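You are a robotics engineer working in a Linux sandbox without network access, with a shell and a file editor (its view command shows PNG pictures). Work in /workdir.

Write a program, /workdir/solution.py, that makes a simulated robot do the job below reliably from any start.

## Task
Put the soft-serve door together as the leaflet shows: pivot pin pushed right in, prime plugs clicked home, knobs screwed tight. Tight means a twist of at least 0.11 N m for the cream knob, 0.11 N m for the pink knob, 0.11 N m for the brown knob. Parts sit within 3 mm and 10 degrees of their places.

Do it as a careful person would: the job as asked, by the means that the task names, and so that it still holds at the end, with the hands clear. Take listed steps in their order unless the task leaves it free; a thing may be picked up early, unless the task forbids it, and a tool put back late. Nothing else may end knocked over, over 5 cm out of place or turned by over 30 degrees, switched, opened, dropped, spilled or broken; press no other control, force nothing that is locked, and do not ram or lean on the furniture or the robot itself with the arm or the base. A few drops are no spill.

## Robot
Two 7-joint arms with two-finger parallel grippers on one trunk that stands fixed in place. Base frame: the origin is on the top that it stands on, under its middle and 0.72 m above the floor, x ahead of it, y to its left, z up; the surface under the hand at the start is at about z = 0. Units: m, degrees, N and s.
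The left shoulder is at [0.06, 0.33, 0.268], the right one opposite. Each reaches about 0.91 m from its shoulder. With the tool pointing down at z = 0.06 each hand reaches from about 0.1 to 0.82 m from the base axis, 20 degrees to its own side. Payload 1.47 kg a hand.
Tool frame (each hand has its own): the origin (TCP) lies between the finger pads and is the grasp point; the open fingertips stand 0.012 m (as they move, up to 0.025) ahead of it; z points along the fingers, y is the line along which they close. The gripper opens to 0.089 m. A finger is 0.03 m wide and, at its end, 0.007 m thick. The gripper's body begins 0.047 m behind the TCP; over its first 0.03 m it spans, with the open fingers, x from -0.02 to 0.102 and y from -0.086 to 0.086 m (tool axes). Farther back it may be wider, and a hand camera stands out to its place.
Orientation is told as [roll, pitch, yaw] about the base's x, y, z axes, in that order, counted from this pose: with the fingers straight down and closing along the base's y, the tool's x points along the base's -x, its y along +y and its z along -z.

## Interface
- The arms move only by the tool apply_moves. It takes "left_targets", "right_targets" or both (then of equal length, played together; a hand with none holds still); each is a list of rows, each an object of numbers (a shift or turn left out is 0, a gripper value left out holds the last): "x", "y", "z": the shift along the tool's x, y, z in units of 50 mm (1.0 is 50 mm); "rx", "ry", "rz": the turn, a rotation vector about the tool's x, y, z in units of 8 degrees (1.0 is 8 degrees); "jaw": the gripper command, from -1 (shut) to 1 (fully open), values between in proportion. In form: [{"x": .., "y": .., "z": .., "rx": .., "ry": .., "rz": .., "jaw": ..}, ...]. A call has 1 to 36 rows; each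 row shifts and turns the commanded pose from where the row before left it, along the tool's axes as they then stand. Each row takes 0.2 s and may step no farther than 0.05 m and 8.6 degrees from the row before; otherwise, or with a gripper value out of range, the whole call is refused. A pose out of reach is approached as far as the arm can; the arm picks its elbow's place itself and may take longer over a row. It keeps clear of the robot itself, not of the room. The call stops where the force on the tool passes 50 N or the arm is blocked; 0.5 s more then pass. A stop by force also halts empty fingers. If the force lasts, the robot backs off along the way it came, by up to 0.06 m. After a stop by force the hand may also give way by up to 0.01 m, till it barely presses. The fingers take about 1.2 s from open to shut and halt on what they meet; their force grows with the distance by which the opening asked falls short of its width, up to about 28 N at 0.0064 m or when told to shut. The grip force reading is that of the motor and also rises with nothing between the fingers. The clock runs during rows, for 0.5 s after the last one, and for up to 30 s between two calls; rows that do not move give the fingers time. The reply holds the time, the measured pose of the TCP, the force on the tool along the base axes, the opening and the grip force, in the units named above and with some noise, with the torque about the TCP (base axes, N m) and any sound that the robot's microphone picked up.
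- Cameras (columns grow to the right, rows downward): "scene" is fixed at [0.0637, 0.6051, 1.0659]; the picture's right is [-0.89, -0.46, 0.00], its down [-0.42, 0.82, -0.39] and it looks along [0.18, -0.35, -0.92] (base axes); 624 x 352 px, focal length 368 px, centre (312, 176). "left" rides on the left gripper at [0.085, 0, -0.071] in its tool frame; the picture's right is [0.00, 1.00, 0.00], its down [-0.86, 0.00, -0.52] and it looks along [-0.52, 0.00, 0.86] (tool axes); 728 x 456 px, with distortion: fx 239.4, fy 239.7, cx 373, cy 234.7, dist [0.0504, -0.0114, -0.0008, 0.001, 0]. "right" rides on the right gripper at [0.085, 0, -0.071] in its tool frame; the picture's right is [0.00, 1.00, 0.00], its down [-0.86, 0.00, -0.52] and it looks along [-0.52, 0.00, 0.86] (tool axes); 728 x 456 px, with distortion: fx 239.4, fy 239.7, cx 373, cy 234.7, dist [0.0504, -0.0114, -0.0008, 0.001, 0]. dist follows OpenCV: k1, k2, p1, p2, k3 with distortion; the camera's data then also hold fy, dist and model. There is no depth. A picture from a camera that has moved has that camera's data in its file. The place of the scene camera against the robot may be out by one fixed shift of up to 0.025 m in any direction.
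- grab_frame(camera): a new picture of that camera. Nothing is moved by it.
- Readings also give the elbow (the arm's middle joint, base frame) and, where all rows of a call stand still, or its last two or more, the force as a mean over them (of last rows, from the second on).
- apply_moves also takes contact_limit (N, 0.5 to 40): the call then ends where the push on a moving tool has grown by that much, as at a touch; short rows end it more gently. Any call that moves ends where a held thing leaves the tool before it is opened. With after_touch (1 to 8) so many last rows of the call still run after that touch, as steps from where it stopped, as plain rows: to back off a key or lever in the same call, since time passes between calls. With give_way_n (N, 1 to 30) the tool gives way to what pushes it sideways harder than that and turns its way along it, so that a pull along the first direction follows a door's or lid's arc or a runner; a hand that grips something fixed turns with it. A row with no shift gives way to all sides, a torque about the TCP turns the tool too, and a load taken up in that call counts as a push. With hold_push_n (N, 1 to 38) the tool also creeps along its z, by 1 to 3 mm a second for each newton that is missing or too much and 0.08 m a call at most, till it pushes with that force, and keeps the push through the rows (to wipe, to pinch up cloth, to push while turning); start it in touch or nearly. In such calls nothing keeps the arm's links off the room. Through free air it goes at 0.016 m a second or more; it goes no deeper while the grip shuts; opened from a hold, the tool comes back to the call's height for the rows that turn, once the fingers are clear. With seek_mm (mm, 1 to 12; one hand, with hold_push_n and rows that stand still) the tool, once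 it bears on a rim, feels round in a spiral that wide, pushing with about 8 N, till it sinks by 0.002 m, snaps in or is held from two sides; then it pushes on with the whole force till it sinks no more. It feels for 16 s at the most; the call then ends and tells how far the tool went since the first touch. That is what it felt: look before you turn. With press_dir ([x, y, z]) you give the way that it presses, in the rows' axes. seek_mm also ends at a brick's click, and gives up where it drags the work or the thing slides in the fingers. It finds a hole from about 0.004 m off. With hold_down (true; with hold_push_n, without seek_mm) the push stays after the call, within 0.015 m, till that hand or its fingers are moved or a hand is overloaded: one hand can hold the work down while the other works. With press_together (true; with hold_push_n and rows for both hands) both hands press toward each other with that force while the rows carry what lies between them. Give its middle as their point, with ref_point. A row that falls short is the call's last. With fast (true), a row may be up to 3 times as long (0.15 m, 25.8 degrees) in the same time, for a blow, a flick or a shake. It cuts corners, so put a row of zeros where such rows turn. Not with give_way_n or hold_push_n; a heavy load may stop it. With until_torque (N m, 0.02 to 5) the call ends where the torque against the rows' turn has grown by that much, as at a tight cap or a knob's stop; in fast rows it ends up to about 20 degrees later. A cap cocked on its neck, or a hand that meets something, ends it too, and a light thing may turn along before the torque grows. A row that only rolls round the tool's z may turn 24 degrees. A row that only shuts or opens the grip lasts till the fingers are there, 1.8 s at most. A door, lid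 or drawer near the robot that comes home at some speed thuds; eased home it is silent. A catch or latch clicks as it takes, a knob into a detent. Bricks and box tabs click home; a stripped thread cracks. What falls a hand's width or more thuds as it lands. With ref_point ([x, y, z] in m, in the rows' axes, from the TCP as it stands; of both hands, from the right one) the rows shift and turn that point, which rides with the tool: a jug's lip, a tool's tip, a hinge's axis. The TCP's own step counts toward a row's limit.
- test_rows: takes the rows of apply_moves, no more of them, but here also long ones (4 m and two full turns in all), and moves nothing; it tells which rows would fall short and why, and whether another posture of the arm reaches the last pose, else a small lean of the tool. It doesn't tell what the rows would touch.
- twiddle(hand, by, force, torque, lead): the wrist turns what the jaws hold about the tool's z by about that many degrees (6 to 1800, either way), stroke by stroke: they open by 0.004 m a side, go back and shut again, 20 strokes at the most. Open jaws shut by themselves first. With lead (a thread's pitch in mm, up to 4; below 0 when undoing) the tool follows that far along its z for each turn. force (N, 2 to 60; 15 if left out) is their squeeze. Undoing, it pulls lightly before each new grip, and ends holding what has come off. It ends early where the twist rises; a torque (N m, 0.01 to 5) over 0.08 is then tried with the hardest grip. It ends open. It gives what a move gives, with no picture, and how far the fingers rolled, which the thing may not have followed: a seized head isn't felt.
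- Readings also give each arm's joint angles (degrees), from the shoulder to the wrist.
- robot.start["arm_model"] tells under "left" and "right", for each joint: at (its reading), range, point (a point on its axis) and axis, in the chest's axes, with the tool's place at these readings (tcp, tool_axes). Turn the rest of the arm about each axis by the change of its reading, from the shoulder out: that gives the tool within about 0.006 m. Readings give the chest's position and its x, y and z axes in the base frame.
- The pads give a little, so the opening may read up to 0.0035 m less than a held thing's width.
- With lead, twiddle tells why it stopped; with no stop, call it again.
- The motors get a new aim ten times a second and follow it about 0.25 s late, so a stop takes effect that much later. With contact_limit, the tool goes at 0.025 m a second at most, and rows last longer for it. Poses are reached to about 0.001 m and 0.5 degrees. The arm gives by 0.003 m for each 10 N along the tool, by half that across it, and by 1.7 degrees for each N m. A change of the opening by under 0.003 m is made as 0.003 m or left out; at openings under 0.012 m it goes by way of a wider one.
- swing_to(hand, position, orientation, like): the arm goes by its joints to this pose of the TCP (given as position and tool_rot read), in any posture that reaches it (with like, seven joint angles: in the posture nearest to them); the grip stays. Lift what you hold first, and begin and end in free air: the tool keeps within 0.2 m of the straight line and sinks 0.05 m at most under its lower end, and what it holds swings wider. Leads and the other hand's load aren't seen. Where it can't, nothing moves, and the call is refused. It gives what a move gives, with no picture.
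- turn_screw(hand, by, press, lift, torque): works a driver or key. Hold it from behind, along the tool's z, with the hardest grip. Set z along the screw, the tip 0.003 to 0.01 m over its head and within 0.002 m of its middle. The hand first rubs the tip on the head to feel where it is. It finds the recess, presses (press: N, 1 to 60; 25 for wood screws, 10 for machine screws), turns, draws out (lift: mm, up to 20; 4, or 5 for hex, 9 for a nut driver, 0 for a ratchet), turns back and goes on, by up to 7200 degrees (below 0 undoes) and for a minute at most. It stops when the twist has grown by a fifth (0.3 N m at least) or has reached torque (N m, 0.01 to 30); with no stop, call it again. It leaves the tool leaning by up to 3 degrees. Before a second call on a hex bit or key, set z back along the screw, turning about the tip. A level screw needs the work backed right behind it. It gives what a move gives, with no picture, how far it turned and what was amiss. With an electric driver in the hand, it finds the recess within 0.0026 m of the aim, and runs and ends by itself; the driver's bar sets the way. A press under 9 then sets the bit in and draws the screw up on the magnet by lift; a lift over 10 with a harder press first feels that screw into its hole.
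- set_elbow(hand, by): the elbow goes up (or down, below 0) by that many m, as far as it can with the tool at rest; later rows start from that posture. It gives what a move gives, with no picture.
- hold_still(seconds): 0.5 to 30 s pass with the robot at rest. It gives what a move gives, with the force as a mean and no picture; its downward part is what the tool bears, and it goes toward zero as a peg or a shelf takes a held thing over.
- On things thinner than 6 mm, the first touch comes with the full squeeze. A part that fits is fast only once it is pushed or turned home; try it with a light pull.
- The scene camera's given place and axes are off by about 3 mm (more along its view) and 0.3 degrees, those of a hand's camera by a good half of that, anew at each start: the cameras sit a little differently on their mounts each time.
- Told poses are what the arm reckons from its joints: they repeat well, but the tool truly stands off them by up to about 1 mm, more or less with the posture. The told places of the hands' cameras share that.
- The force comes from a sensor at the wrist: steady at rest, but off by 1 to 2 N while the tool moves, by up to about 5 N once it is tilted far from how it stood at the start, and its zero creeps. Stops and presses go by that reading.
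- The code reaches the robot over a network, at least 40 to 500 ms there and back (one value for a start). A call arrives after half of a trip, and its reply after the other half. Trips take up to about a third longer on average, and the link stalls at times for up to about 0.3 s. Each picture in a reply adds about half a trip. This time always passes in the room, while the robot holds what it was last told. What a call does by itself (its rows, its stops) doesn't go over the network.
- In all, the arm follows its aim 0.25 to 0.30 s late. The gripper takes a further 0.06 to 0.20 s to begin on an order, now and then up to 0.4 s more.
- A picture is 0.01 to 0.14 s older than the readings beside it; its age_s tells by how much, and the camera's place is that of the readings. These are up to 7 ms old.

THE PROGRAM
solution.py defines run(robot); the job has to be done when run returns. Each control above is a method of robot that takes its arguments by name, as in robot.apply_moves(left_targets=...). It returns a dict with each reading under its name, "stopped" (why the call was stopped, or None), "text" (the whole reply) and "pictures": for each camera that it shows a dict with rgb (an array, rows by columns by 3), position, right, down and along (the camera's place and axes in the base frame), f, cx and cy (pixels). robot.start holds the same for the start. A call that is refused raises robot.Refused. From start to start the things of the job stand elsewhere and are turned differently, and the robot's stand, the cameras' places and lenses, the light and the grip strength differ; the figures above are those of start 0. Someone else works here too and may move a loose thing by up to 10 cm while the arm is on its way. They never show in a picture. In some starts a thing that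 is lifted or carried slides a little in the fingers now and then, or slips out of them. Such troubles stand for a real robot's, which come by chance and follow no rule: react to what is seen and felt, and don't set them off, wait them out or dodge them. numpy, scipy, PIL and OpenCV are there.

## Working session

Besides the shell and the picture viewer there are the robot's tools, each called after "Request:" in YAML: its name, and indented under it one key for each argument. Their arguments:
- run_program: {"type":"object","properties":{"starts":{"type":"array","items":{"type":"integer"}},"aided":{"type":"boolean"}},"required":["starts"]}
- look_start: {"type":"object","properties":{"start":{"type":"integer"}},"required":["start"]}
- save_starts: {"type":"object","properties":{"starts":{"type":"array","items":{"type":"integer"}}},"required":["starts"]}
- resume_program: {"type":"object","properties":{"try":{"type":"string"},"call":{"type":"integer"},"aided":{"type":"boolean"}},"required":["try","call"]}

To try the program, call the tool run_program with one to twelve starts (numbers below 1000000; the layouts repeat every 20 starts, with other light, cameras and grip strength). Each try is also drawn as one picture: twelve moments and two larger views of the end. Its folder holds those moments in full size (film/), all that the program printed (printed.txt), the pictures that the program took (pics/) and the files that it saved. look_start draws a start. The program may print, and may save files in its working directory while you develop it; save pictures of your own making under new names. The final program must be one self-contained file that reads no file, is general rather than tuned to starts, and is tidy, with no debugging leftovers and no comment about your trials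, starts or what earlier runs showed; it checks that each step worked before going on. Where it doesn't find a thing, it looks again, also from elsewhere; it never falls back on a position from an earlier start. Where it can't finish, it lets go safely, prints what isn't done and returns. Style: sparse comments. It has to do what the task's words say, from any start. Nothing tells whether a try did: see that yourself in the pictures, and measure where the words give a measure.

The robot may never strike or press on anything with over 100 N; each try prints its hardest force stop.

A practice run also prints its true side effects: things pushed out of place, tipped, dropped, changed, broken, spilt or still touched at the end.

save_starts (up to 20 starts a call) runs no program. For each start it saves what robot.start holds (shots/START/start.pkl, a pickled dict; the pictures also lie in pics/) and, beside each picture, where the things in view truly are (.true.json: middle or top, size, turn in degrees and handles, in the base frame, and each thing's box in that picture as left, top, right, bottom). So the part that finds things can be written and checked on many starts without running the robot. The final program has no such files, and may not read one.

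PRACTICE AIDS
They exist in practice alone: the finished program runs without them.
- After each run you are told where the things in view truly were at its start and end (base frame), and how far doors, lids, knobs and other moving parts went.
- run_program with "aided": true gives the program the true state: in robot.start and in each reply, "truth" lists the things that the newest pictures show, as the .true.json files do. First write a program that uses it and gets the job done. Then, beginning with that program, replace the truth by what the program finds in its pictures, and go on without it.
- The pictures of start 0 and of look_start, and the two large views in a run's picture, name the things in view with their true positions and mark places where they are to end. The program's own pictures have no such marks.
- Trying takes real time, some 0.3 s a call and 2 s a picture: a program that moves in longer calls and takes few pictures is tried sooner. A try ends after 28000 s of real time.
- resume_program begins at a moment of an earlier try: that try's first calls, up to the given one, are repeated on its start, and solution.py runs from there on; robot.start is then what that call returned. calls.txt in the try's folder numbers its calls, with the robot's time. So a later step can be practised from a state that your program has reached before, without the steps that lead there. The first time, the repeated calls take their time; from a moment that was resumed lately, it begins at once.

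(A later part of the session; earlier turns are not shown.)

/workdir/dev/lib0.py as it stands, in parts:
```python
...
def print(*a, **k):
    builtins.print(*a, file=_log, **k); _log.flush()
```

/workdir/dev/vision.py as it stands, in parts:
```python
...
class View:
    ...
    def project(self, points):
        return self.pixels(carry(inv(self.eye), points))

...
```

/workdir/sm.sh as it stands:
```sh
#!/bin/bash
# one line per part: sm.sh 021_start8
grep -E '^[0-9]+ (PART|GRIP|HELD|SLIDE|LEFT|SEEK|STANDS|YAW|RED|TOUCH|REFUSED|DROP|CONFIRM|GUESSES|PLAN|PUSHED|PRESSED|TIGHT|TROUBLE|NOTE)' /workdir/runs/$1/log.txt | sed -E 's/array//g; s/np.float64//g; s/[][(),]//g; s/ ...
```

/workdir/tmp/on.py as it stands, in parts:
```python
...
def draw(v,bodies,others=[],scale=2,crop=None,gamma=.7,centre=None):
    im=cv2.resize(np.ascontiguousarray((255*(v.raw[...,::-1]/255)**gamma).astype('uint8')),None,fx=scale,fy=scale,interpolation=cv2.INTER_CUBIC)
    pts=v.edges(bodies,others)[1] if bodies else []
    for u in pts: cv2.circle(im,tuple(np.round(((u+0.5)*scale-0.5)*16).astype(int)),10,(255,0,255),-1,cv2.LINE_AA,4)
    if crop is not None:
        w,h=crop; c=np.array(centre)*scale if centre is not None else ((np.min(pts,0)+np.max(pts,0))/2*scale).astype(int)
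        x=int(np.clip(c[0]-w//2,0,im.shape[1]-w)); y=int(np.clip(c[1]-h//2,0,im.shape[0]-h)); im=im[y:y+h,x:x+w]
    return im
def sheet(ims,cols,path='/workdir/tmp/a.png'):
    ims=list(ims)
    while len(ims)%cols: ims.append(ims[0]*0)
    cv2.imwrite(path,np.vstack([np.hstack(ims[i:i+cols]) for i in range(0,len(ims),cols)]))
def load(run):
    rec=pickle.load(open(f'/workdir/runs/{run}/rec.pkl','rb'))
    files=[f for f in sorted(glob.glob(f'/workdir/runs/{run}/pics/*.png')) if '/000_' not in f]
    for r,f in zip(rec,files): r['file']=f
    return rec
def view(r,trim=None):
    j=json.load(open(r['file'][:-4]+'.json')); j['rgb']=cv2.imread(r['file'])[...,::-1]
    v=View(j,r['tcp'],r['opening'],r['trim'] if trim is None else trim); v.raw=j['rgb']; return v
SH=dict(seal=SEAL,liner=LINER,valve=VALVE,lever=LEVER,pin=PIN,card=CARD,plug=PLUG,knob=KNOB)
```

Request:
run_program:
  starts: [112,113,114,115,116,117,118,119,120,121,122,123]

```text
start 112: the program ran to its end; ended at 657 s after 412 calls; force stops 0; side effects: none; picture: runs/044_start112/film.png
truly, at the start (base frame, m): spout seal middle [0.325, 0.109, 0.021], turned -84.0 degrees; spout liner middle [0.237, 0.13, 0.052], turned -102.0 degrees; draw valve middle [0.183, 0.141, 0.048], turned -102.0 degrees; draw lever middle [0.285, -0.44, 0.042], turned -92.0 degrees; spout seal middle [0.331, 0.055, 0.021], turned -84.0 degrees; spout liner middle [0.225, 0.076, 0.052], turned -102.0 degrees; draw valve middle [0.171, 0.088, 0.048], turned -102.0 degrees; draw lever middle [0.283, -0.495, 0.042], turned -92.0 degrees; spout seal middle [0.337, 0.0, 0.021], turned -84.0 degrees; spout liner middle [0.214, 0.022, 0.052], turned -102.0 degrees; draw valve middle [0.16, 0.034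, 0.048], turned -102.0 degrees; draw lever middle [0.282, -0.55, 0.042], turned -92.0 degrees; pivot pin middle [0.393, -0.501, 0.032], turned 12.0 degrees; vanilla card middle [0.212, -0.533, 0.045], turned -92.0 degrees; chocolate card middle [0.214, -0.453, 0.045], turned -92.0 degrees; cream knob middle [0.338, -0.497, 0.039], turned -92.0 degrees
truly, at the end (base frame, m): spout seal middle [0.236, -0.195, 0.124], turned -92.0 degrees; spout liner middle [0.235, -0.194, 0.091], turned -91.0 degrees; draw valve middle [0.236, -0.194, 0.122], turned -90.0 degrees; draw lever middle [0.218, -0.194, 0.173], turned -90.0 degrees; spout seal middle [0.235, -0.25, 0.124], turned -80.0 degrees; spout liner middle [0.236, -0.25, 0.091], turned -79.0 degrees; draw valve middle [0.236, -0.25, 0.122], turned -90.0 degrees; draw lever middle [0.283, -0.466, 0.022], turned 91.0 degrees; spout seal middle [0.235, -0.305, 0.124], turned -87.0 degrees; spout liner middle [0.236, -0.305, 0.091], turned -88.0 degrees; draw valve middle [0.236, -0.305, 0.122], turned -88.0 degrees; draw lever middle [0.282, -0.55, 0.042], turned -92.0 degrees; pivot pin middle [0.393, -0.501, 0.032], turned 12.0 degrees; vanilla card middle [0.212, -0.533, 0.045], turned -92.0 degrees; chocolate card middle [0.214, -0.453, 0.045], turned -92.0 degrees; cream knob middle [0.338, -0.497, 0.039], turned -92.0 degrees
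Stopped before the middle lever was fitted: it lies where the fingers cannot take it.
Not done: middle lever, right lever, pivot pin, vanilla card, chocolate card, left plug, right plug, cream knob, pink knob, brown knob

start 113: the program ran to its end; ended at 1751 s after 879 calls; force stops 0; side effects: none; picture: runs/044_start113/film.png
truly, at the start (base frame, m): spout seal middle [0.34, 0.02, 0.021], turned -58.0 degrees; spout liner middle [0.203, 0.113, 0.052], turned -84.0 degrees; draw valve middle [0.149, 0.108, 0.048], turned -84.0 degrees; draw lever middle [0.25, -0.505, 0.042], turned -76.0 degrees; spout seal middle [0.369, -0.027, 0.021], turned -58.0 degrees; spout liner middle [0.209, 0.058, 0.052], turned -84.0 degrees; draw valve middle [0.154, 0.053, 0.048], turned -84.0 degrees; draw lever middle [0.264, -0.558, 0.042], turned -76.0 degrees; spout seal middle [0.399, -0.074, 0.021], turned -58.0 degrees; spout liner middle [0.214, 0.004, 0.052], turned -84.0 degrees; draw valve middle [0.16, -0.002, 0.048], turned -84.0 degrees; draw lever middle [0.277, -0.612, 0.042], turned -76.0 degrees; pivot pin middle [0.37, -0.535, 0.032], turned 28.0 degrees; vanilla card middle [0.205, -0.614, 0.045], turned -76.0 degrees; chocolate card middle [0.185, -0.537, 0.045], turned -76.0 degrees; cream knob middle [0.316, -0.545, 0.039], turned -76.0 degrees
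truly, at the end (base frame, m): spout seal middle [0.236, -0.195, 0.124], turned -91.0 degrees; spout liner middle [0.236, -0.195, 0.091], turned -91.0 degrees; draw valve middle [0.236, -0.196, 0.122], turned -92.0 degrees; draw lever middle [0.219, -0.195, 0.173], turned -92.0 degrees; spout seal middle [0.236, -0.25, 0.124], turned -90.0 degrees; spout liner middle [0.236, -0.25, 0.091], turned -92.0 degrees; draw valve middle [0.236, -0.251, 0.122], turned -94.0 degrees; draw lever middle [0.218, -0.25, 0.173], turned -91.0 degrees; spout seal middle [0.236, -0.305, 0.124], turned -87.0 degrees; spout liner middle [0.235, -0.305, 0.091], turned -83.0 degrees; draw valve middle [0.235, -0.306, 0.122], turned -93.0 degrees; draw lever middle [0.218, -0.305, 0.173], turned -90.0 degrees; pivot pin middle [0.203, -0.265, 0.147], turned 3.0 degrees; vanilla card middle [0.278, -0.195, 0.152], turned -90.0 degrees; chocolate card middle [0.278, -0.305, 0.152], turned -90.0 degrees; cream knob middle [0.203, -0.195, 0.221], turned -92.0 degrees

start 114: the program ran to its end; ended at 1460 s after 760 calls; force stops 0; side effects: none; picture: runs/044_start114/film.png
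truly, at the start (base frame, m): spout seal middle [0.327, 0.18, 0.021], turned -89.0 degrees; spout liner middle [0.188, 0.196, 0.052], turned -71.0 degrees; draw valve middle [0.136, 0.178, 0.048], turned -71.0 degrees; draw lever middle [0.21, -0.424, 0.042], turned -71.0 degrees; spout seal middle [0.327, 0.125, 0.021], turned -89.0 degrees; spout liner middle [0.206, 0.144, 0.052], turned -71.0 degrees; draw valve middle [0.154, 0.126, 0.048], turned -71.0 degrees; draw lever middle [0.227, -0.476, 0.042], turned -71.0 degrees; spout seal middle [0.328, 0.07, 0.021], turned -89.0 degrees; spout liner middle [0.224, 0.091, 0.052], turned -71.0 degrees; draw valve middle [0.172, 0.074, 0.048], turned -71.0 degrees; draw lever middle [0.245, -0.528, 0.042], turned -71.0 degrees; pivot pin middle [0.332, -0.444, 0.032], turned 33.0 degrees; vanilla card middle [0.173, -0.537, 0.045], turned -71.0 degrees; chocolate card middle [0.148, -0.461, 0.045], turned -71.0 degrees; cream knob middle [0.279, -0.458, 0.039], turned -71.0 degrees
truly, at the end (base frame, m): spout seal middle [0.235, -0.095, 0.124], turned -98.0 degrees; spout liner middle [0.235, -0.096, 0.091], turned -58.0 degrees; draw valve middle [0.236, -0.096, 0.122], turned -92.0 degrees; draw lever middle [0.218, -0.095, 0.173], turned -92.0 degrees; spout seal middle [0.235, -0.15, 0.124], turned -88.0 degrees; spout liner middle [0.235, -0.151, 0.091], turned -84.0 degrees; draw valve middle [0.235, -0.151, 0.122], turned -94.0 degrees; draw lever middle [0.219, -0.15, 0.173], turned -92.0 degrees; spout seal middle [0.235, -0.205, 0.124], turned -91.0 degrees; spout liner middle [0.235, -0.205, 0.091], turned -82.0 degrees; draw valve middle [0.236, -0.206, 0.122], turned -94.0 degrees; draw lever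 middle [0.219, -0.205, 0.173], turned -90.0 degrees; pivot pin middle [0.203, -0.164, 0.147], turned 180.0 degrees; vanilla card middle [0.278, -0.094, 0.152], turned -90.0 degrees; chocolate card middle [0.278, -0.205, 0.152], turned -90.0 degrees; cream knob middle [0.203, -0.095, 0.221], turned -100.0 degrees

start 115: the program ran to its end; ended at 1558 s after 732 calls; force stops 0; side effects: none; picture: runs/044_start115/film.png
truly, at the start (base frame, m): spout seal middle [0.334, 0.545, 0.021], turned -107.0 degrees; spout liner middle [0.109, 0.588, 0.052], turned -82.0 degrees; draw valve middle [0.054, 0.58, 0.048], turned -82.0 degrees; spout seal middle [0.318, 0.492, 0.021], turned -107.0 degrees; spout liner middle [0.117, 0.534, 0.052], turned -82.0 degrees; draw valve middle [0.062, 0.526, 0.048], turned -82.0 degrees; draw lever middle [0.266, -0.05, 0.042], turned -83.0 degrees; spout seal middle [0.303, 0.44, 0.021], turned -107.0 degrees; spout liner middle [0.125, 0.479, 0.052], turned -82.0 degrees; draw valve middle [0.07, 0.471, 0.048], turned -82.0 degrees; draw lever middle [0.272, -0.104, 0.042], turned -83.0 degrees; pivot pin middle [0.375, -0.04, 0.032], turned 20.0 degrees; cream knob middle [0.32, -0.043, 0.039], turned -83.0 degrees; pink knob middle [0.326, -0.098, 0.039], turned -83.0 degrees; brown knob middle [0.313, 0.011, 0.039], turned -83.0 degrees; prime plug middle [0.009, 0.546, 0.039], turned -82.0 degrees
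truly, at the end (base frame, m): spout seal middle [0.236, 0.304, 0.124], turned -92.0 degrees; spout liner middle [0.236, 0.305, 0.091], turned -93.0 degrees; draw valve middle [0.236, 0.304, 0.122], turned -94.0 degrees; draw lever middle [0.219, 0.305, 0.173], turned -91.0 degrees; spout liner middle [0.236, 0.25, 0.091], turned -78.0 degrees; draw valve middle [0.236, 0.249, 0.122], turned -94.0 degrees; draw lever middle [0.219, 0.25, 0.173], turned -91.0 degrees; spout seal middle [0.236, 0.195, 0.124], turned -109.0 degrees; spout liner middle [0.236, 0.195, 0.091], turned -125.0 degrees; draw valve middle [0.236, 0.194, 0.122], turned -94.0 degrees; draw lever middle [0.219, 0.195, 0.173], turned -91.0 degrees; pivot pin middle [0.203, 0.236, 0.147], turned 10.0 degrees; vanilla card middle [0.278, 0.305, 0.152], turned -90.0 degrees; chocolate card middle [0.278, 0.194, 0.152], turned -90.0 degrees; cream knob middle [0.203, 0.305, 0.221], turned -89.0 degrees; pink knob middle [0.203, 0.25, 0.221], turned -92.0 degrees

start 116: the program ran to its end; ended at 1437 s after 725 calls; force stops 0; side effects: none; picture: runs/044_start116/film.png
truly, at the start (base frame, m): spout seal middle [0.324, 0.097, 0.021], turned -90.0 degrees; spout liner middle [0.241, 0.121, 0.052], turned -94.0 degrees; draw valve middle [0.186, 0.125, 0.048], turned -94.0 degrees; draw lever middle [0.238, -0.515, 0.042], turned -89.0 degrees; spout seal middle [0.324, 0.042, 0.021], turned -90.0 degrees; spout liner middle [0.237, 0.066, 0.052], turned -94.0 degrees; draw valve middle [0.182, 0.07, 0.048], turned -94.0 degrees; draw lever middle [0.239, -0.57, 0.042], turned -89.0 degrees; spout seal middle [0.323, -0.013, 0.021], turned -90.0 degrees; spout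 liner middle [0.233, 0.011, 0.052], turned -94.0 degrees; draw valve middle [0.178, 0.015, 0.048], turned -94.0 degrees; draw lever middle [0.239, -0.625, 0.042], turned -89.0 degrees; pivot pin middle [0.348, -0.571, 0.032], turned 15.0 degrees; vanilla card middle [0.169, -0.611, 0.045], turned -89.0 degrees; chocolate card middle [0.168, -0.531, 0.045], turned -89.0 degrees; cream knob middle [0.293, -0.569, 0.039], turned -89.0 degrees
truly, at the end (base frame, m): spout seal middle [0.236, -0.195, 0.124], turned -92.0 degrees; spout liner middle [0.235, -0.196, 0.091], turned -90.0 degrees; draw valve middle [0.236, -0.196, 0.122], turned -94.0 degrees; draw lever middle [0.219, -0.196, 0.173], turned -92.0 degrees; spout seal middle [0.236, -0.251, 0.124], turned -95.0 degrees; spout liner middle [0.235, -0.25, 0.091], turned -94.0 degrees; draw valve middle [0.235, -0.251, 0.122], turned -94.0 degrees; draw lever middle [0.218, -0.251, 0.173], turned -92.0 degrees; spout seal middle [0.236, -0.306, 0.124], turned -94.0 degrees; spout liner middle [0.235, -0.305, 0.091], turned -92.0 degrees; draw valve middle [0.236, -0.306, 0.122], turned -94.0 degrees; draw lever middle [0.218, -0.305, 0.173], turned -91.0 degrees; pivot pin middle [0.203, -0.264, 0.147], turned 1.0 degrees; vanilla card middle [0.278, -0.195, 0.152], turned -91.0 degrees; chocolate card middle [0.278, -0.306, 0.152], turned -90.0 degrees; cream knob middle [0.203, -0.195, 0.221], turned -92.0 degrees

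start 117: the program ran to its end; ended at 1467 s after 746 calls; force stops 0; side effects: none; picture: runs/044_start117/film.png
truly, at the start (base frame, m): spout seal middle [0.344, 0.533, 0.021], turned -102.0 degrees; spout liner middle [0.157, 0.58, 0.052], turned -92.0 degrees; draw valve middle [0.102, 0.581, 0.048], turned -92.0 degrees; draw lever middle [0.246, 0.003, 0.042], turned -101.0 degrees; spout seal middle [0.332, 0.479, 0.021], turned -102.0 degrees; spout liner middle [0.155, 0.525, 0.052], turned -92.0 degrees; draw valve middle [0.1, 0.526, 0.048], turned -92.0 degrees; draw lever middle [0.236, -0.051, 0.042], turned -101.0 degrees; spout seal middle [0.321, 0.425, 0.021], turned -102.0 degrees; spout liner middle [0.154, 0.47, 0.052], turned -92.0 degrees; draw valve middle [0.099, 0.471, 0.048], turned -92.0 degrees; draw lever middle [0.225, -0.105, 0.042], turned -101.0 degrees; pivot pin middle [0.343, -0.075, 0.032], turned 3.0 degrees; vanilla card middle [0.159, -0.078, 0.045], turned -101.0 degrees; chocolate card middle [0.174, 0.001, 0.045], turned -101.0 degrees; cream knob middle [0.289, -0.061, 0.039], turned -101.0 degrees
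truly, at the end (base frame, m): spout seal middle [0.235, 0.305, 0.124], turned -100.0 degrees; spout liner middle [0.235, 0.305, 0.091], turned -90.0 degrees; draw valve middle [0.236, 0.304, 0.122], turned -92.0 degrees; draw lever middle [0.218, 0.305, 0.173], turned -92.0 degrees; spout seal middle [0.235, 0.25, 0.124], turned -101.0 degrees; spout liner middle [0.235, 0.25, 0.091], turned -91.0 degrees; draw valve middle [0.236, 0.249, 0.122], turned -93.0 degrees; draw lever middle [0.219, 0.25, 0.173], turned -92.0 degrees; spout liner middle [0.235, 0.195, 0.091], turned -113.0 degrees; draw valve middle [0.235, 0.194, 0.122], turned -94.0 degrees; draw lever middle [0.219, 0.195, 0.173], turned -91.0 degrees; pivot pin middle [0.203, 0.237, 0.147], turned 162.0 degrees; vanilla card middle [0.278, 0.305, 0.152], turned -90.0 degrees; chocolate card middle [0.278, 0.195, 0.152], turned -90.0 degrees; cream knob middle [0.203, 0.305, 0.221], turned -92.0 degrees; pink knob middle [0.203, 0.25, 0.221], turned -91.0 degrees

start 118: the program ran to its end; ended at 1513 s after 743 calls; force stops 0; side effects: none; picture: runs/044_start118/film.png
truly, at the start (base frame, m): spout seal middle [0.353, 0.583, 0.021], turned -104.0 degrees; spout liner middle [0.123, 0.602, 0.052], turned -73.0 degrees; draw valve middle [0.07, 0.587, 0.048], turned -73.0 degrees; draw lever middle [0.266, 0.025, 0.042], turned -95.0 degrees; spout seal middle [0.339, 0.529, 0.021], turned -104.0 degrees; spout liner middle [0.138, 0.55, 0.052], turned -73.0 degrees; draw valve middle [0.085, 0.534, 0.048], turned -73.0 degrees; draw lever middle [0.261, -0.03, 0.042], turned -95.0 degrees; spout seal middle [0.326, 0.476, 0.021], turned -104.0 degrees; spout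 liner middle [0.154, 0.497, 0.052], turned -73.0 degrees; draw valve middle [0.101, 0.481, 0.048], turned -73.0 degrees; draw lever middle [0.256, -0.084, 0.042], turned -95.0 degrees; pivot pin middle [0.37, -0.043, 0.032], turned 8.0 degrees; chocolate card middle [0.195, 0.017, 0.045], turned -95.0 degrees; cream knob middle [0.315, -0.035, 0.039], turned -95.0 degrees; pink knob middle [0.31, -0.089, 0.039], turned -95.0 degrees
truly, at the end (base frame, m): spout seal middle [0.235, 0.305, 0.124], turned -90.0 degrees; spout liner middle [0.236, 0.305, 0.091], turned -102.0 degrees; draw valve middle [0.236, 0.304, 0.122], turned -93.0 degrees; draw lever middle [0.219, 0.305, 0.173], turned -90.0 degrees; spout liner middle [0.235, 0.25, 0.091], turned -88.0 degrees; draw valve middle [0.236, 0.249, 0.122], turned -94.0 degrees; draw lever middle [0.219, 0.249, 0.173], turned -93.0 degrees; spout liner middle [0.235, 0.195, 0.091], turned -88.0 degrees; draw valve middle [0.236, 0.194, 0.122], turned -90.0 degrees; draw lever middle [0.219, 0.195, 0.173], turned -91.0 degrees; pivot pin middle [0.203, 0.236, 0.147], turned 180.0 degrees; vanilla card middle [0.278, 0.306, 0.152], turned -90.0 degrees; chocolate card middle [0.278, 0.195, 0.152], turned -90.0 degrees; cream knob middle [0.203, 0.305, 0.221], turned -90.0 degrees; pink knob middle [0.203, 0.25, 0.221], turned -93.0 degrees; brown knob middle [0.203, 0.195, 0.221], turned -92.0 degrees

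start 119: the program ran to its end; ended at 1398 s after 738 calls; force stops 0; side effects: none; picture: runs/044_start119/film.png
truly, at the start (base frame, m): spout seal middle [0.432, 0.09, 0.021], turned -101.0 degrees; spout liner middle [0.232, 0.055, 0.052], turned -96.0 degrees; draw valve middle [0.178, 0.061, 0.048], turned -96.0 degrees; draw lever middle [0.107, -0.527, 0.042], turned -70.0 degrees; spout seal middle [0.421, 0.036, 0.021], turned -101.0 degrees; spout liner middle [0.226, 0.0, 0.052], turned -96.0 degrees; draw valve middle [0.172, 0.006, 0.048], turned -96.0 degrees; draw lever middle [0.126, -0.579, 0.042], turned -70.0 degrees; spout seal middle [0.411, -0.018, 0.021], turned -101.0 degrees; spout liner middle [0.22, -0.055, 0.052], turned -96.0 degrees; draw valve middle [0.166, -0.049, 0.048], turned -96.0 degrees; draw lever middle [0.144, -0.63, 0.042], turned -70.0 degrees; pivot pin middle [0.23, -0.544, 0.032], turned 34.0 degrees; vanilla card middle [0.073, -0.64, 0.045], turned -70.0 degrees; chocolate card middle [0.046, -0.565, 0.045], turned -70.0 degrees; cream knob middle [0.177, -0.56, 0.039], turned -70.0 degrees
truly, at the end (base frame, m): spout seal middle [0.236, -0.196, 0.124], turned -89.0 degrees; spout liner middle [0.236, -0.195, 0.091], turned -93.0 degrees; draw valve middle [0.236, -0.196, 0.122], turned -94.0 degrees; draw lever middle [0.218, -0.196, 0.173], turned -92.0 degrees; spout seal middle [0.236, -0.251, 0.124], turned -90.0 degrees; spout liner middle [0.236, -0.25, 0.091], turned -91.0 degrees; draw valve middle [0.236, -0.251, 0.122], turned -92.0 degrees; draw lever middle [0.219, -0.25, 0.173], turned -91.0 degrees; spout seal middle [0.236, -0.305, 0.124], turned -79.0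 degrees; spout liner middle [0.235, -0.305, 0.091], turned -92.0 degrees; draw valve middle [0.236, -0.306, 0.122], turned -92.0 degrees; draw lever middle [0.219, -0.305, 0.173], turned -92.0 degrees; pivot pin middle [0.203, -0.264, 0.147], turned 180.0 degrees; vanilla card middle [0.278, -0.195, 0.152], turned -90.0 degrees; chocolate card middle [0.278, -0.304, 0.152], turned -90.0 degrees; cream knob middle [0.203, -0.195, 0.221], turned -99.0 degrees

start 120: the program ran to its end; ended at 1633 s after 726 calls; force stops 0; side effects: none; picture: runs/044_start120/film.png
truly, at the start (base frame, m): spout seal middle [0.327, 0.568, 0.021], turned -91.0 degrees; spout liner middle [0.169, 0.601, 0.052], turned -69.0 degrees; draw valve middle [0.117, 0.581, 0.048], turned -69.0 degrees; draw lever middle [0.22, 0.016, 0.042], turned -111.0 degrees; spout seal middle [0.326, 0.513, 0.021], turned -91.0 degrees; spout liner middle [0.189, 0.55, 0.052], turned -69.0 degrees; draw valve middle [0.137, 0.53, 0.048], turned -69.0 degrees; draw lever middle [0.2, -0.035, 0.042], turned -111.0 degrees; spout seal middle [0.325, 0.458, 0.021], turned -91.0 degrees; spout liner middle [0.208, 0.499, 0.052], turned -69.0 degrees; draw valve middle [0.157, 0.479, 0.048], turned -69.0 degrees; draw lever middle [0.181, -0.087, 0.042], turned -111.0 degrees; pivot pin middle [0.302, -0.077, 0.032], turned -7.0 degrees; chocolate card middle [0.149, 0.027, 0.045], turned -111.0 degrees; cream knob middle [0.251, -0.055, 0.039], turned -111.0 degrees; pink knob middle [0.232, -0.106, 0.039], turned -111.0 degrees
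truly, at the end (base frame, m): spout seal middle [0.235, 0.305, 0.124], turned -101.0 degrees; spout liner middle [0.236, 0.305, 0.091], turned -92.0 degrees; draw valve middle [0.236, 0.304, 0.122], turned -92.0 degrees; draw lever middle [0.218, 0.305, 0.173], turned -92.0 degrees; spout seal middle [0.236, 0.249, 0.124], turned -90.0 degrees; spout liner middle [0.235, 0.25, 0.091], turned -91.0 degrees; draw valve middle [0.236, 0.249, 0.122], turned -92.0 degrees; draw lever middle [0.219, 0.249, 0.173], turned -92.0 degrees; spout liner middle [0.236, 0.195, 0.091], turned -76.0 degrees; draw valve middle [0.236, 0.194, 0.122], turned -93.0 degrees; draw lever middle [0.219, 0.195, 0.173], turned -91.0 degrees; pivot pin middle [0.203, 0.236, 0.147], turned 172.0 degrees; vanilla card middle [0.278, 0.305, 0.152], turned -90.0 degrees; chocolate card middle [0.278, 0.194, 0.152], turned -90.0 degrees; cream knob middle [0.203, 0.305, 0.221], turned -91.0 degrees; pink knob middle [0.203, 0.25, 0.221], turned -91.0 degrees

start 121: the program ran to its end; ended at 1215 s after 854 calls; force stops 0; side effects: none; picture: runs/044_start121/film.png
truly, at the start (base frame, m): spout seal middle [0.327, 0.556, 0.021], turned -109.0 degrees; spout liner middle [0.108, 0.602, 0.052], turned -76.0 degrees; draw valve middle [0.055, 0.589, 0.048], turned -76.0 degrees; draw lever middle [0.201, 0.009, 0.042], turned -77.0 degrees; spout seal middle [0.309, 0.504, 0.021], turned -109.0 degrees; spout liner middle [0.121, 0.549, 0.052], turned -76.0 degrees; draw valve middle [0.067, 0.536, 0.048], turned -76.0 degrees; draw lever middle [0.213, -0.044, 0.042], turned -77.0 degrees; spout seal middle [0.291, 0.452, 0.021], turned -109.0 degrees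; spout liner middle [0.134, 0.495, 0.052], turned -76.0 degrees; draw valve middle [0.08, 0.482, 0.048], turned -76.0 degrees; draw lever middle [0.225, -0.098, 0.042], turned -77.0 degrees; pivot pin middle [0.321, -0.023, 0.032], turned 26.0 degrees; vanilla card middle [0.153, -0.099, 0.045], turned -77.0 degrees; chocolate card middle [0.136, -0.021, 0.045], turned -77.0 degrees; cream knob middle [0.266, -0.032, 0.039], turned -77.0 degrees
truly, at the end (base frame, m): spout seal middle [0.236, 0.306, 0.124], turned -91.0 degrees; spout liner middle [0.236, 0.305, 0.091], turned -90.0 degrees; draw valve middle [0.235, 0.305, 0.122], turned -90.0 degrees; draw lever middle [0.218, 0.305, 0.173], turned -90.0 degrees; spout seal middle [0.236, 0.249, 0.124], turned -88.0 degrees; spout liner middle [0.236, 0.25, 0.091], turned -90.0 degrees; draw valve middle [0.236, 0.25, 0.122], turned -88.0 degrees; draw lever middle [0.218, 0.25, 0.173], turned -91.0 degrees; spout seal middle [0.235, 0.195, 0.124], turned -97.0 degrees; spout liner middle [0.236, 0.195, 0.091], turned -90.0 degrees; draw valve middle [0.236, 0.195, 0.122], turned -91.0 degrees; draw lever middle [0.219, 0.195, 0.173], turned -90.0 degrees; pivot pin middle [0.203, 0.237, 0.147], turned 0.0 degrees; vanilla card middle [0.153, -0.099, 0.045], turned -77.0 degrees; chocolate card middle [0.135, -0.021, 0.045], turned -77.0 degrees; cream knob middle [0.266, -0.032, 0.039], turned -77.0 degrees
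Stopped before the pivot pin was fitted: all attempts failed.
Not done: pivot pin, vanilla card, chocolate card, left plug, right plug, cream knob, pink knob, brown knob

start 122: the program ran to its end; ended at 1289 s after 818 calls; force stops 0; side effects: none; picture: runs/044_start122/film.png
truly, at the start (base frame, m): spout seal middle [0.232, 0.609, 0.021], turned -89.0 degrees; spout liner middle [0.119, 0.59, 0.052], turned -83.0 degrees; draw valve middle [0.065, 0.584, 0.048], turned -83.0 degrees; draw lever middle [0.213, -0.021, 0.042], turned -115.0 degrees; spout seal middle [0.233, 0.554, 0.021], turned -89.0 degrees; spout liner middle [0.126, 0.536, 0.052], turned -83.0 degrees; draw valve middle [0.071, 0.529, 0.048], turned -83.0 degrees; draw lever middle [0.19, -0.071, 0.042], turned -115.0 degrees; spout seal middle [0.233, 0.499, 0.021], turned -89.0 degrees; spout liner middle [0.133, 0.481, 0.052], turned -83.0 degrees; draw valve middle [0.078, 0.475, 0.048], turned -83.0 degrees; draw lever middle [0.166, -0.121, 0.042], turned -115.0 degrees; pivot pin middle [0.287, -0.121, 0.032], turned -12.0 degrees; cream knob middle [0.239, -0.095, 0.039], turned -115.0 degrees; pink knob middle [0.215, -0.144, 0.039], turned -115.0 degrees; brown knob middle [0.262, -0.045, 0.039], turned -115.0 degrees
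truly, at the end (base frame, m): spout seal middle [0.236, 0.305, 0.124], turned -89.0 degrees; spout liner middle [0.236, 0.305, 0.091], turned -90.0 degrees; draw valve middle [0.236, 0.305, 0.122], turned -90.0 degrees; draw lever middle [0.218, 0.304, 0.173], turned -90.0 degrees; spout seal middle [0.236, 0.251, 0.124], turned -90.0 degrees; spout liner middle [0.236, 0.25, 0.091], turned -90.0 degrees; draw valve middle [0.236, 0.249, 0.122], turned -90.0 degrees; draw lever middle [0.218, 0.25, 0.173], turned -91.0 degrees; spout seal middle [0.236, 0.195, 0.124], turned -90.0 degrees; spout liner middle [0.236, 0.195, 0.091], turned -111.0 degrees; draw valve middle [0.236, 0.195, 0.122], turned -89.0 degrees; draw lever middle [0.219, 0.195, 0.173], turned -90.0 degrees; pivot pin middle [0.203, 0.237, 0.147], turned 180.0 degrees; vanilla card middle [0.399, 0.648, 0.03], turned 0.0 degrees; chocolate card middle [0.144, -0.005, 0.045], turned -116.0 degrees; cream knob middle [0.239, -0.095, 0.039], turned -116.0 degrees
Stopped before the vanilla card was fitted: it lies where the fingers cannot take it.
Not done: vanilla card, chocolate card, left plug, right plug, cream knob, pink knob, brown knob

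start 123: the program ran to its end; ended at 1400 s after 736 calls; force stops 0; side effects: none; picture: runs/044_start123/film.png
truly, at the start (base frame, m): spout seal middle [0.344, 0.632, 0.021], turned -114.0 degrees; spout liner middle [0.194, 0.575, 0.052], turned -108.0 degrees; draw valve middle [0.142, 0.592, 0.048], turned -108.0 degrees; draw lever middle [0.167, -0.015, 0.042], turned -75.0 degrees; spout seal middle [0.321, 0.582, 0.021], turned -114.0 degrees; spout liner middle [0.177, 0.523, 0.052], turned -108.0 degrees; draw valve middle [0.125, 0.54, 0.048], turned -108.0 degrees; draw lever middle [0.181, -0.068, 0.042], turned -75.0 degrees; spout seal middle [0.298, 0.532, 0.021], turned -114.0 degrees; spout liner middle [0.16, 0.471, 0.052], turned -108.0 degrees; draw valve middle [0.108, 0.488, 0.048], turned -108.0 degrees; draw lever middle [0.196, -0.121, 0.042], turned -75.0 degrees; pivot pin middle [0.288, -0.042, 0.032], turned 29.0 degrees; vanilla card middle [0.124, -0.126, 0.045], turned -75.0 degrees; chocolate card middle [0.103, -0.049, 0.045], turned -75.0 degrees; cream knob middle [0.234, -0.054, 0.039], turned -75.0 degrees
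truly, at the end (base frame, m): spout seal middle [0.235, 0.304, 0.124], turned -92.0 degrees; spout liner middle [0.236, 0.304, 0.091], turned -91.0 degrees; draw valve middle [0.236, 0.304, 0.122], turned -93.0 degrees; draw lever middle [0.219, 0.305, 0.173], turned -90.0 degrees; spout seal middle [0.236, 0.249, 0.124], turned -90.0 degrees; spout liner middle [0.236, 0.249, 0.091], turned -91.0 degrees; draw valve middle [0.236, 0.249, 0.122], turned -92.0 degrees; draw lever middle [0.218, 0.249, 0.173], turned -92.0 degrees; spout liner middle [0.236, 0.195, 0.091], turned -122.0 degrees; draw valve middle [0.236, 0.194, 0.122], turned -93.0 degrees; draw lever middle [0.219, 0.195, 0.173], turned -90.0 degrees; pivot pin middle [0.203, 0.237, 0.147], turned 2.0 degrees; vanilla card middle [0.278, 0.305, 0.152], turned -90.0 degrees; chocolate card middle [0.278, 0.195, 0.152], turned -90.0 degrees; cream knob middle [0.203, 0.305, 0.221], turned -90.0 degrees; pink knob middle [0.203, 0.25, 0.221], turned -92.0 degrees
```

```bash
cd /workdir; for s in 112 121 122; do echo "## $s"; W=900 ./sm.sh 044_start$s | tail -4; done; for s in 113 114 115 116 117 118 119 120 123; do echo "## $s"; W=600 ./sm.sh 044_start$s | grep -E 'NOTE|SLIDE|SEEK|TOUCH'; done; cat tmp/d.py tmp/on.py
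```

```text
## 112
r valve:|L -0.5|S -0.5 0.8 0.8|YAW 4.0|S -1 0.83 0.83|YAW 0.3|
l lever:GRIP -60 6 0 9.9 0 0 |L -0.5|S 1 0.53 0.53|
m lever:|NOTE it slipped out of the fingers|CONFIRM 0.35|GUESSES 0.7 0.6 0.6|CONFIRM 0.69 283 -466 22 94 e|TROUBLE it lies where the fingers cannot take it|

## 121
m lever:|L 21.4|SEEK 15.1|SEEK 3.6|SEEK 3.6|SLIDE 0 0 0 0 0 3.5 0.33 0.37 0.46|SLIDE 2.2 -0.1 0.1 -0.2 -3.5 0 0.49 0.53|L 4.0|SEEK 0.3|S 1 0.72 0.72|
r lever:|L 14.8|SEEK -0.3|S -1 0.52 0.52|
p pin:|SLIDE 0 17 1.4 9.5 0 0 0.42 0.46|L 81.9|L 82.0|SEEK 81.3|SLIDE 0 -9.9 0.5 -5.5 0 0 0.47 0.48|L 82.6|SEEK 81.4|SEEK 81.3|L 81.6|SEEK 81.2|NOTE stuck|PLAN rack 324 -38 50 0 4 103.|L 1.6|CONFIRM 0.73 322 -23 34 91 e||SLIDE 0 -12 0 0 0 0 0.39 0.39|L 62.7|L 63.1|SEEK 7.1|PUSHED -13.4 -0.3 -0.4 0.1 0.2 0 |S -0.5 0.19 0.19|NOTE it is not to be seen|CONFIRM 0.09|GUESSES 1.4 1.4 0.3|CONFIRM 0.77 195 16 23 100 e|PLAN 65 rack 193 -20 45 0 10 86 -55 -9.|PLAN rack 315 16 47 -15 0 -77.|L 0.1|CONFIRM 0.73 321 -22 33 90 e||NOTE it slipped out of the fingers|CONFIRM 0.61 320 -21 33 90 e||L 96.0|L 76.8|SEEK 25.3|SEEK -5.8|PUSHED -14.3 0 0.3 -0.1 -0.1 0.1|S 2 0.2 0.2|NOTE it is not to be seen|CONFIRM 0.11|GUESSES 1.8 1.8 0.3|CONFIRM 0.77 261 36 22 99 e|PLAN 35 rack 283 7 44 0 9 128 -55 -9.|PLAN rack 316 17 47 -15 0 -77.|L 0.9|CONFIRM 0.73 320 -22 32 90 e||L 1.2|PUSHED -1 -0.9 -0.5 0.1 0.5 -0.1|TROUB

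## 122
r lever:|L -1.0|S -2 0.62 0.62|
p pin:|NOTE it slipped out of the fingers|CONFIRM 0.15|GUESSES 1.4 1.4 0.3|CONFIRM 0.62 354 -33 25 73 e|PLAN 330 rack 342 -49 45 15 -12 36 0 -9.|PLAN rack 277 -143 45 0 -30 64.|L 2.1|CONFIRM 0.79 288 -121 33 90 e||L 1.0|PUSHED 0.5 -0.3 -0.6 0.1 0.5 0.2|S 0 0.77 0.77|
v card:GRIP -90 0 0 59.9 0 0 |L 15.9|SEEK 15.4|L 16.0|SEEK 15.4|L 15.8|SEEK 15.3|L 27.0|SEEK 15.3|SEEK 14.8|NOTE stuck|PLAN rack 109 -78 81 0 0 64.|L 236.1|SEEK 234.3|L 233.0|SEEK 231.1|L 233.7|SEEK 231.0|L 233.8|SEEK 232.5|NOTE it slipped out of the fingers|CONFIRM 0.32|GUESSES 2.1 0.7 0.6|CONFIRM 0.71 387 -54 25 90 e|PLAN 558 rack 366 -31 36 0 45 131 0 -9.|TOUCH 63|PLAN 558 rack 370 -35 42 0 45 131 -8 -9.|TOUCH 42|PLAN 558 rack 364 -32 36 -21 43 117 0 -9.|REFUSED 104.1 -84.5 330 -0.2 -45 49.1|PLAN stand 389 648 60 0 -45 -0.|CONFIRM 0.33|GUESSES 1.6 0.5 0.5|CONFIRM 0.71 400 648 30 180 e|TROUBLE it lies where the fingers cannot take it|

## 113
l lever:|L 20.2|SEEK 13.8|SEEK 2.9|SEEK 2.8|L 20.5|SEEK 13.2|SEEK 2.6|SEEK 3.4|L 20.8|SEEK 2.5|SEEK -0.4|S 1 0.52 0.52|
r lever:|SLIDE 0 0 0 0 0 8.5 0.31 0.3 0.43|SLIDE -3.3 0.5 0.2 0.8 5.4 0 0.46 0.47|L 3.8|SEEK 1.1|S 0.5 0.76 0.76|
c card:GRIP -90 0 0 70 0 0.|L 11.5|SEEK -0.1|S 0.5 0.8 0.8|
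p knob:|NOTE it slipped out of the fingers|CONFIRM 0.02|GUESSES 1.7 0.8 0.7|CONFIRM 0.57 361 -492 40 0 e|PLAN 2392 rack 353 -493 66 0 0 6 -8 -9.|PLAN rack 321 -598 65 0 0 -1.|L 1.1|CONFIRM 0.74 330 -599 39 0 e||SLIDE 2 0 0.1 0 -3.5 0 0.41 0.54|L 2.6|SEEK 2.7|SLIDE 0 0 -3.5 0 0 0 0.45 0.8 0.66|L -0.8|TIGHT 2080|S 1 0.89 0.89|
## 114
l liner:GRIP -30 6 0 16.3 30 0 |L 61.0|SEEK -0.8|S -1 0.91 0.91|
l lever:GRIP -30 11 0 12.1 0 0 |L 3.2|SEEK -0.6|S 0.5 0.5 0.5|
m lever:GRIP 0 6 0 13.7 0 0 |L 3.3|SEEK -0.6|S -0.5 0.57 0.57|
c card:GRIP -90 11 0 69.3 0 0 |L 11.2|SEEK 0.0|S 0.5 0.7 0.7|
b knob:GRIP 0 6 0 40.4 0 0 |SLIDE -1.7 0 0.1 0 3 0 0.5 0.59|L -0.5|TIGHT 2080|S 1 0.76 0.76|
## 115
m liner:|L 61.0|SEEK 54.8|SEEK 48.7|SEEK -1.9|S 0 0.9 0.9|
r liner:GRIP 30 6 0 55.6 -30 0 |L 61.0|SEEK -1.2|S 0 0.88 0.88|
## 116
## 117
m liner:|L 60.1|SEEK -1.0|S 0.5 0.92 0.92|
r liner:GRIP 30 6 0 54.8 -30 0 |L 61.4|SEEK 56.0|SEEK 0.9|S 1.5 0.71 0.71|
l lever:|L 3.5|SEEK -0.2|S -1 0.8 0.8|
m lever:|SLIDE 0 0 0 0 0 -7 0.41 0.38 0.48|SLIDE -2.7 -0.3 0.1 -0.5 4.5 0 0.51 0.54|L 3.9|SEEK 0.4|S 0.5 0.77 0.77|
r lever:|L 14.8|SEEK 0.0|S 1 0.65 0.65|
c card:GRIP -90 0 0 70 0 0.|L 10.9|SEEK -0.3|S -0.5 0.75 0.75|
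## 118
m liner:|L 61.0|SEEK -1.2|S 0 0.89 0.89|
r liner:|L 61.3|SEEK -1.6|S 1 0.8 0.8|
m valve:|SLIDE 0 0 -4 0 0 0 0.56 0.78|L 0.3|S 0.5 0.88 0.88|YAW 0.5|
m lever:|SLIDE 0 0 0 0 0 5 0.49 0.63|L 21.0|SEEK 14.9|SEEK 3.9|SEEK 0.3|S 0 0.81 0.81|
r lever:|L 20.3|SEEK -0.4|S -0.5 0.76 0.76|
v card:GRIP -90 0 0 59.9 0 0 |L 10.8|SEEK 0.1|S -0.5 0.86 0.86|
## 119
m lever:|L 21.0|SEEK -0.5|S 0.5 0.62 0.62|
r lever:|L 20.8|SEEK -0.2|S 0.5 0.77 0.77|
## 120
r liner:|L 61.0|SEEK 54.8|SEEK 43.3|SEEK -1.0|S 0.5 0.84 0.84|
## 123
l liner:|L 59.4|SEEK -1.1|S 1 0.79 0.79|
l lever:|L 3.7|SEEK -0.3|S 0.5 0.82 0.82|
c card:GRIP -90 0 0 70 0 0.|L 11.6|SEEK 0.5|S -0.5 0.82 0.82|
exec(open('/workdir/tmp/on.py').read())
RACK={'door':DOOR,'seal rack':SEAL_RACK,'valve rack':VALVE_RACK,'lever rack':LEVER_RACK}
def sets(run):
    out=[];cur={}
    for r in load(run):
        if r['tag']=='over':
            cur[r['spot']]=r
            if 'state' in r: out.append(dict(views=cur,state=r['state'],lost=r.get('lost'))); cur={}
    return out
def bodies_of(state):
    F=state['frames']
    return [(RACK[n],T) for n,T in F.items()], {p:(SH[p.split()[-1]],F[s]@T) for p,(s,T) in state['where'].items()}
import pickle, json, glob, time, re
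for f in ('head','vision','models','search'): exec(open(f'/workdir/dev/{f}.py').read())
np.set_printoptions(precision=2,suppress=True,linewidth=170)
def recview(r,trim=np.eye(4)):
    v=View(r['pic'],r['position'],r['opening']*1000,trim); v.raw=r['pic']['rgb']; return v
def flat(T): return np.r_[T[:3,3]*1000,heading(T)]
def draw(v,bodies,others=[],scale=2,crop=None,gamma=.7,centre=None):
    im=cv2.resize(np.ascontiguousarray((255*(v.raw[...,::-1]/255)**gamma).astype('uint8')),None,fx=scale,fy=scale,interpolation=cv2.INTER_CUBIC)
    pts=v.edges(bodies,others)[1] if bodies else []
    for u in pts: cv2.circle(im,tuple(np.round(((u+0.5)*scale-0.5)*16).astype(int)),10,(255,0,255),-1,cv2.LINE_AA,4)
    if crop is not None:
        w,h=crop; c=np.array(centre)*scale if centre is not None else ((np.min(pts,0)+np.max(pts,0))/2*scale).astype(int)
        x=int(np.clip(c[0]-w//2,0,im.shape[1]-w)); y=int(np.clip(c[1]-h//2,0,im.shape[0]-h)); im=im[y:y+h,x:x+w]
    return im
def sheet(ims,cols,path='/workdir/tmp/a.png'):
    ims=list(ims)
    while len(ims)%cols: ims.append(ims[0]*0)
    cv2.imwrite(path,np.vstack([np.hstack(ims[i:i+cols]) for i in range(0,len(ims),cols)]))
def load(run):
    rec=pickle.load(open(f'/workdir/runs/{run}/rec.pkl','rb'))
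    files=[f for f in sorted(glob.glob(f'/workdir/runs/{run}/pics/*.png')) if '/000_' not in f]
    for r,f in zip(rec,files): r['file']=f
    return rec
def view(r,trim=None):
    j=json.load(open(r['file'][:-4]+'.json')); j['rgb']=cv2.imread(r['file'])[...,::-1]
    v=View(j,r['tcp'],r['opening'],r['trim'] if trim is None else trim); v.raw=j['rgb']; return v
SH=dict(seal=SEAL,liner=LINER,valve=VALVE,lever=LEVER,pin=PIN,card=CARD,plug=PLUG,knob=KNOB)
```

```bash
cd /workdir; grep -n 'PART middle lever' runs/044_start112/log.txt; sed -n "$(grep -n 'PART middle lever' runs/044_start112/log.txt | cut -d: -f1),+16p" runs/044_start112/log.txt | cut -c1-260; cat > tmp/c1.py <<'E'
import sys
exec(open('/workdir/tmp/d.py').read())
rec=load(sys.argv[1]); k=int(sys.argv[2])
idx=[i for i,r in enumerate(rec) if r['tag']=='close' and r.get('share',0)>0.5]
print(idx,[round(rec[i]['share'],2) for i in idx])
i=idx[k]; r=rec[i]; T=r['found']; sh=SH[r['part'].split()[-1]]
print(r['part'],T[:3,3]*1000,T[:3,:3])
ims=[]
for j in (i-2,i-1,i):
    v=view(rec[j]); c=v.project(T[:3,3][None])[0]
    ims.append(draw(v,[(sh,T)],[],2,(520,440),centre=c))
sheet(ims,3)
E
python3 tmp/c1.py 044_start112 0
```

```text
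375:516 PART middle lever
516 PART middle lever
516 GRIP [ 0.   0.   0.  13.9  0.   0. ]
518     move<rise [ 202.5 -195.4  329.6    0.     0.   179.9] w 22.1 0.0 F [0.3, -0.4, -0.1] q [ 56 -57  -6 142  -5  95  52] 
521     swing<travel<approach [ 267.6 -495.2  330.9   -0.3    0.1  178.3] w 22.1 0.2 F [0.5, -0.1, 0.2] q [-39 -42   0 135   0  87 -37] 
523     move<travel [ 267.3 -494.   145.9   -0.3   -0.1  178.3] w 22.1 0.1 F [0.4, -0.3, 0.6] q [-38 -36   0 163   0  54 -37] 
524     jaws<approach [ 267.4 -494.   144.9   -0.2    0.   178.3] w 24.7 0.0 F [0.4, -0.1, 0.2] q [-38 -36   0 163   0  53 -37] 
524     picture 75
524 REFIT [ 0.3  0.3 -0.1 -0.  -0.   0.2] [0.74, 849.0] [0.8, 216.0] at [ 267.9 -494.6    5.9   -1.6] None
526     move<approach [ 268.  -494.6  145.1   -0.2    0.   178.3] w 24.7 0.0 F [0.5, -0.3, 0.0] q [-38 -36   0 163   0  53 -37] 
529     move<approach [ 267.9 -494.3   82.8   -0.3   -0.   178.3] w 24.7 0.1 F [0.3, -0.3, 0.1] q [-38 -26  -1 168   0  38 -37] 
529     picture 76
529 REFIT [ 0.4 -0.1  0.  -0.   0.   0. ] [0.74, 736.0] [0.83, 214.0] at [ 268.3 -494.7    5.9   -1.6] None
531     move<approach [ 267.9 -494.3   83.    -0.2    0.   178.3] w 24.7 0.1 F [0.4, -0.5, 0.2] q [-38 -26  -1 168   0  38 -37] 
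533     move<approach [ 268.4 -495.    58.1   -0.2    0.   178.3] w 24.7 0.0 F [0.3, -0.3, 0.3] q [-38 -20  -1 169   0  30 -37] 
535     jaws<take [ 268.1 -494.8   57.6   -0.2    0.   178.3] w 10.8 27.7 F [0.2, -0.3, 0.4] q [-38 -20  -1 170   0  30 -37] 
536     move<take [ 267.8 -494.4   74.6   -0.3   -0.   178.3] w 10.8 28.0 F [0.0, 0.1, -1.3] q [-38 -24  -1 169   0  35 -37] 
538     move<rise [ 267.6 -494.6  223.5    0.     0.3  178.3] w 0.0 22.8 F [0.0, -0.6, 0.1] q [-38 -42   0 153   0  69 -37] stopped in row 4 (right hand): the held thing left the tool; the commanded pose is now the measured one
[91] [np.float64(0.69)]
middle lever [ 267.8  -501.4    24.65] [[ 1.   -0.01 -0.02]
 [ 0.01 -0.07  1.  ]
 [-0.02 -1.   -0.07]]
```

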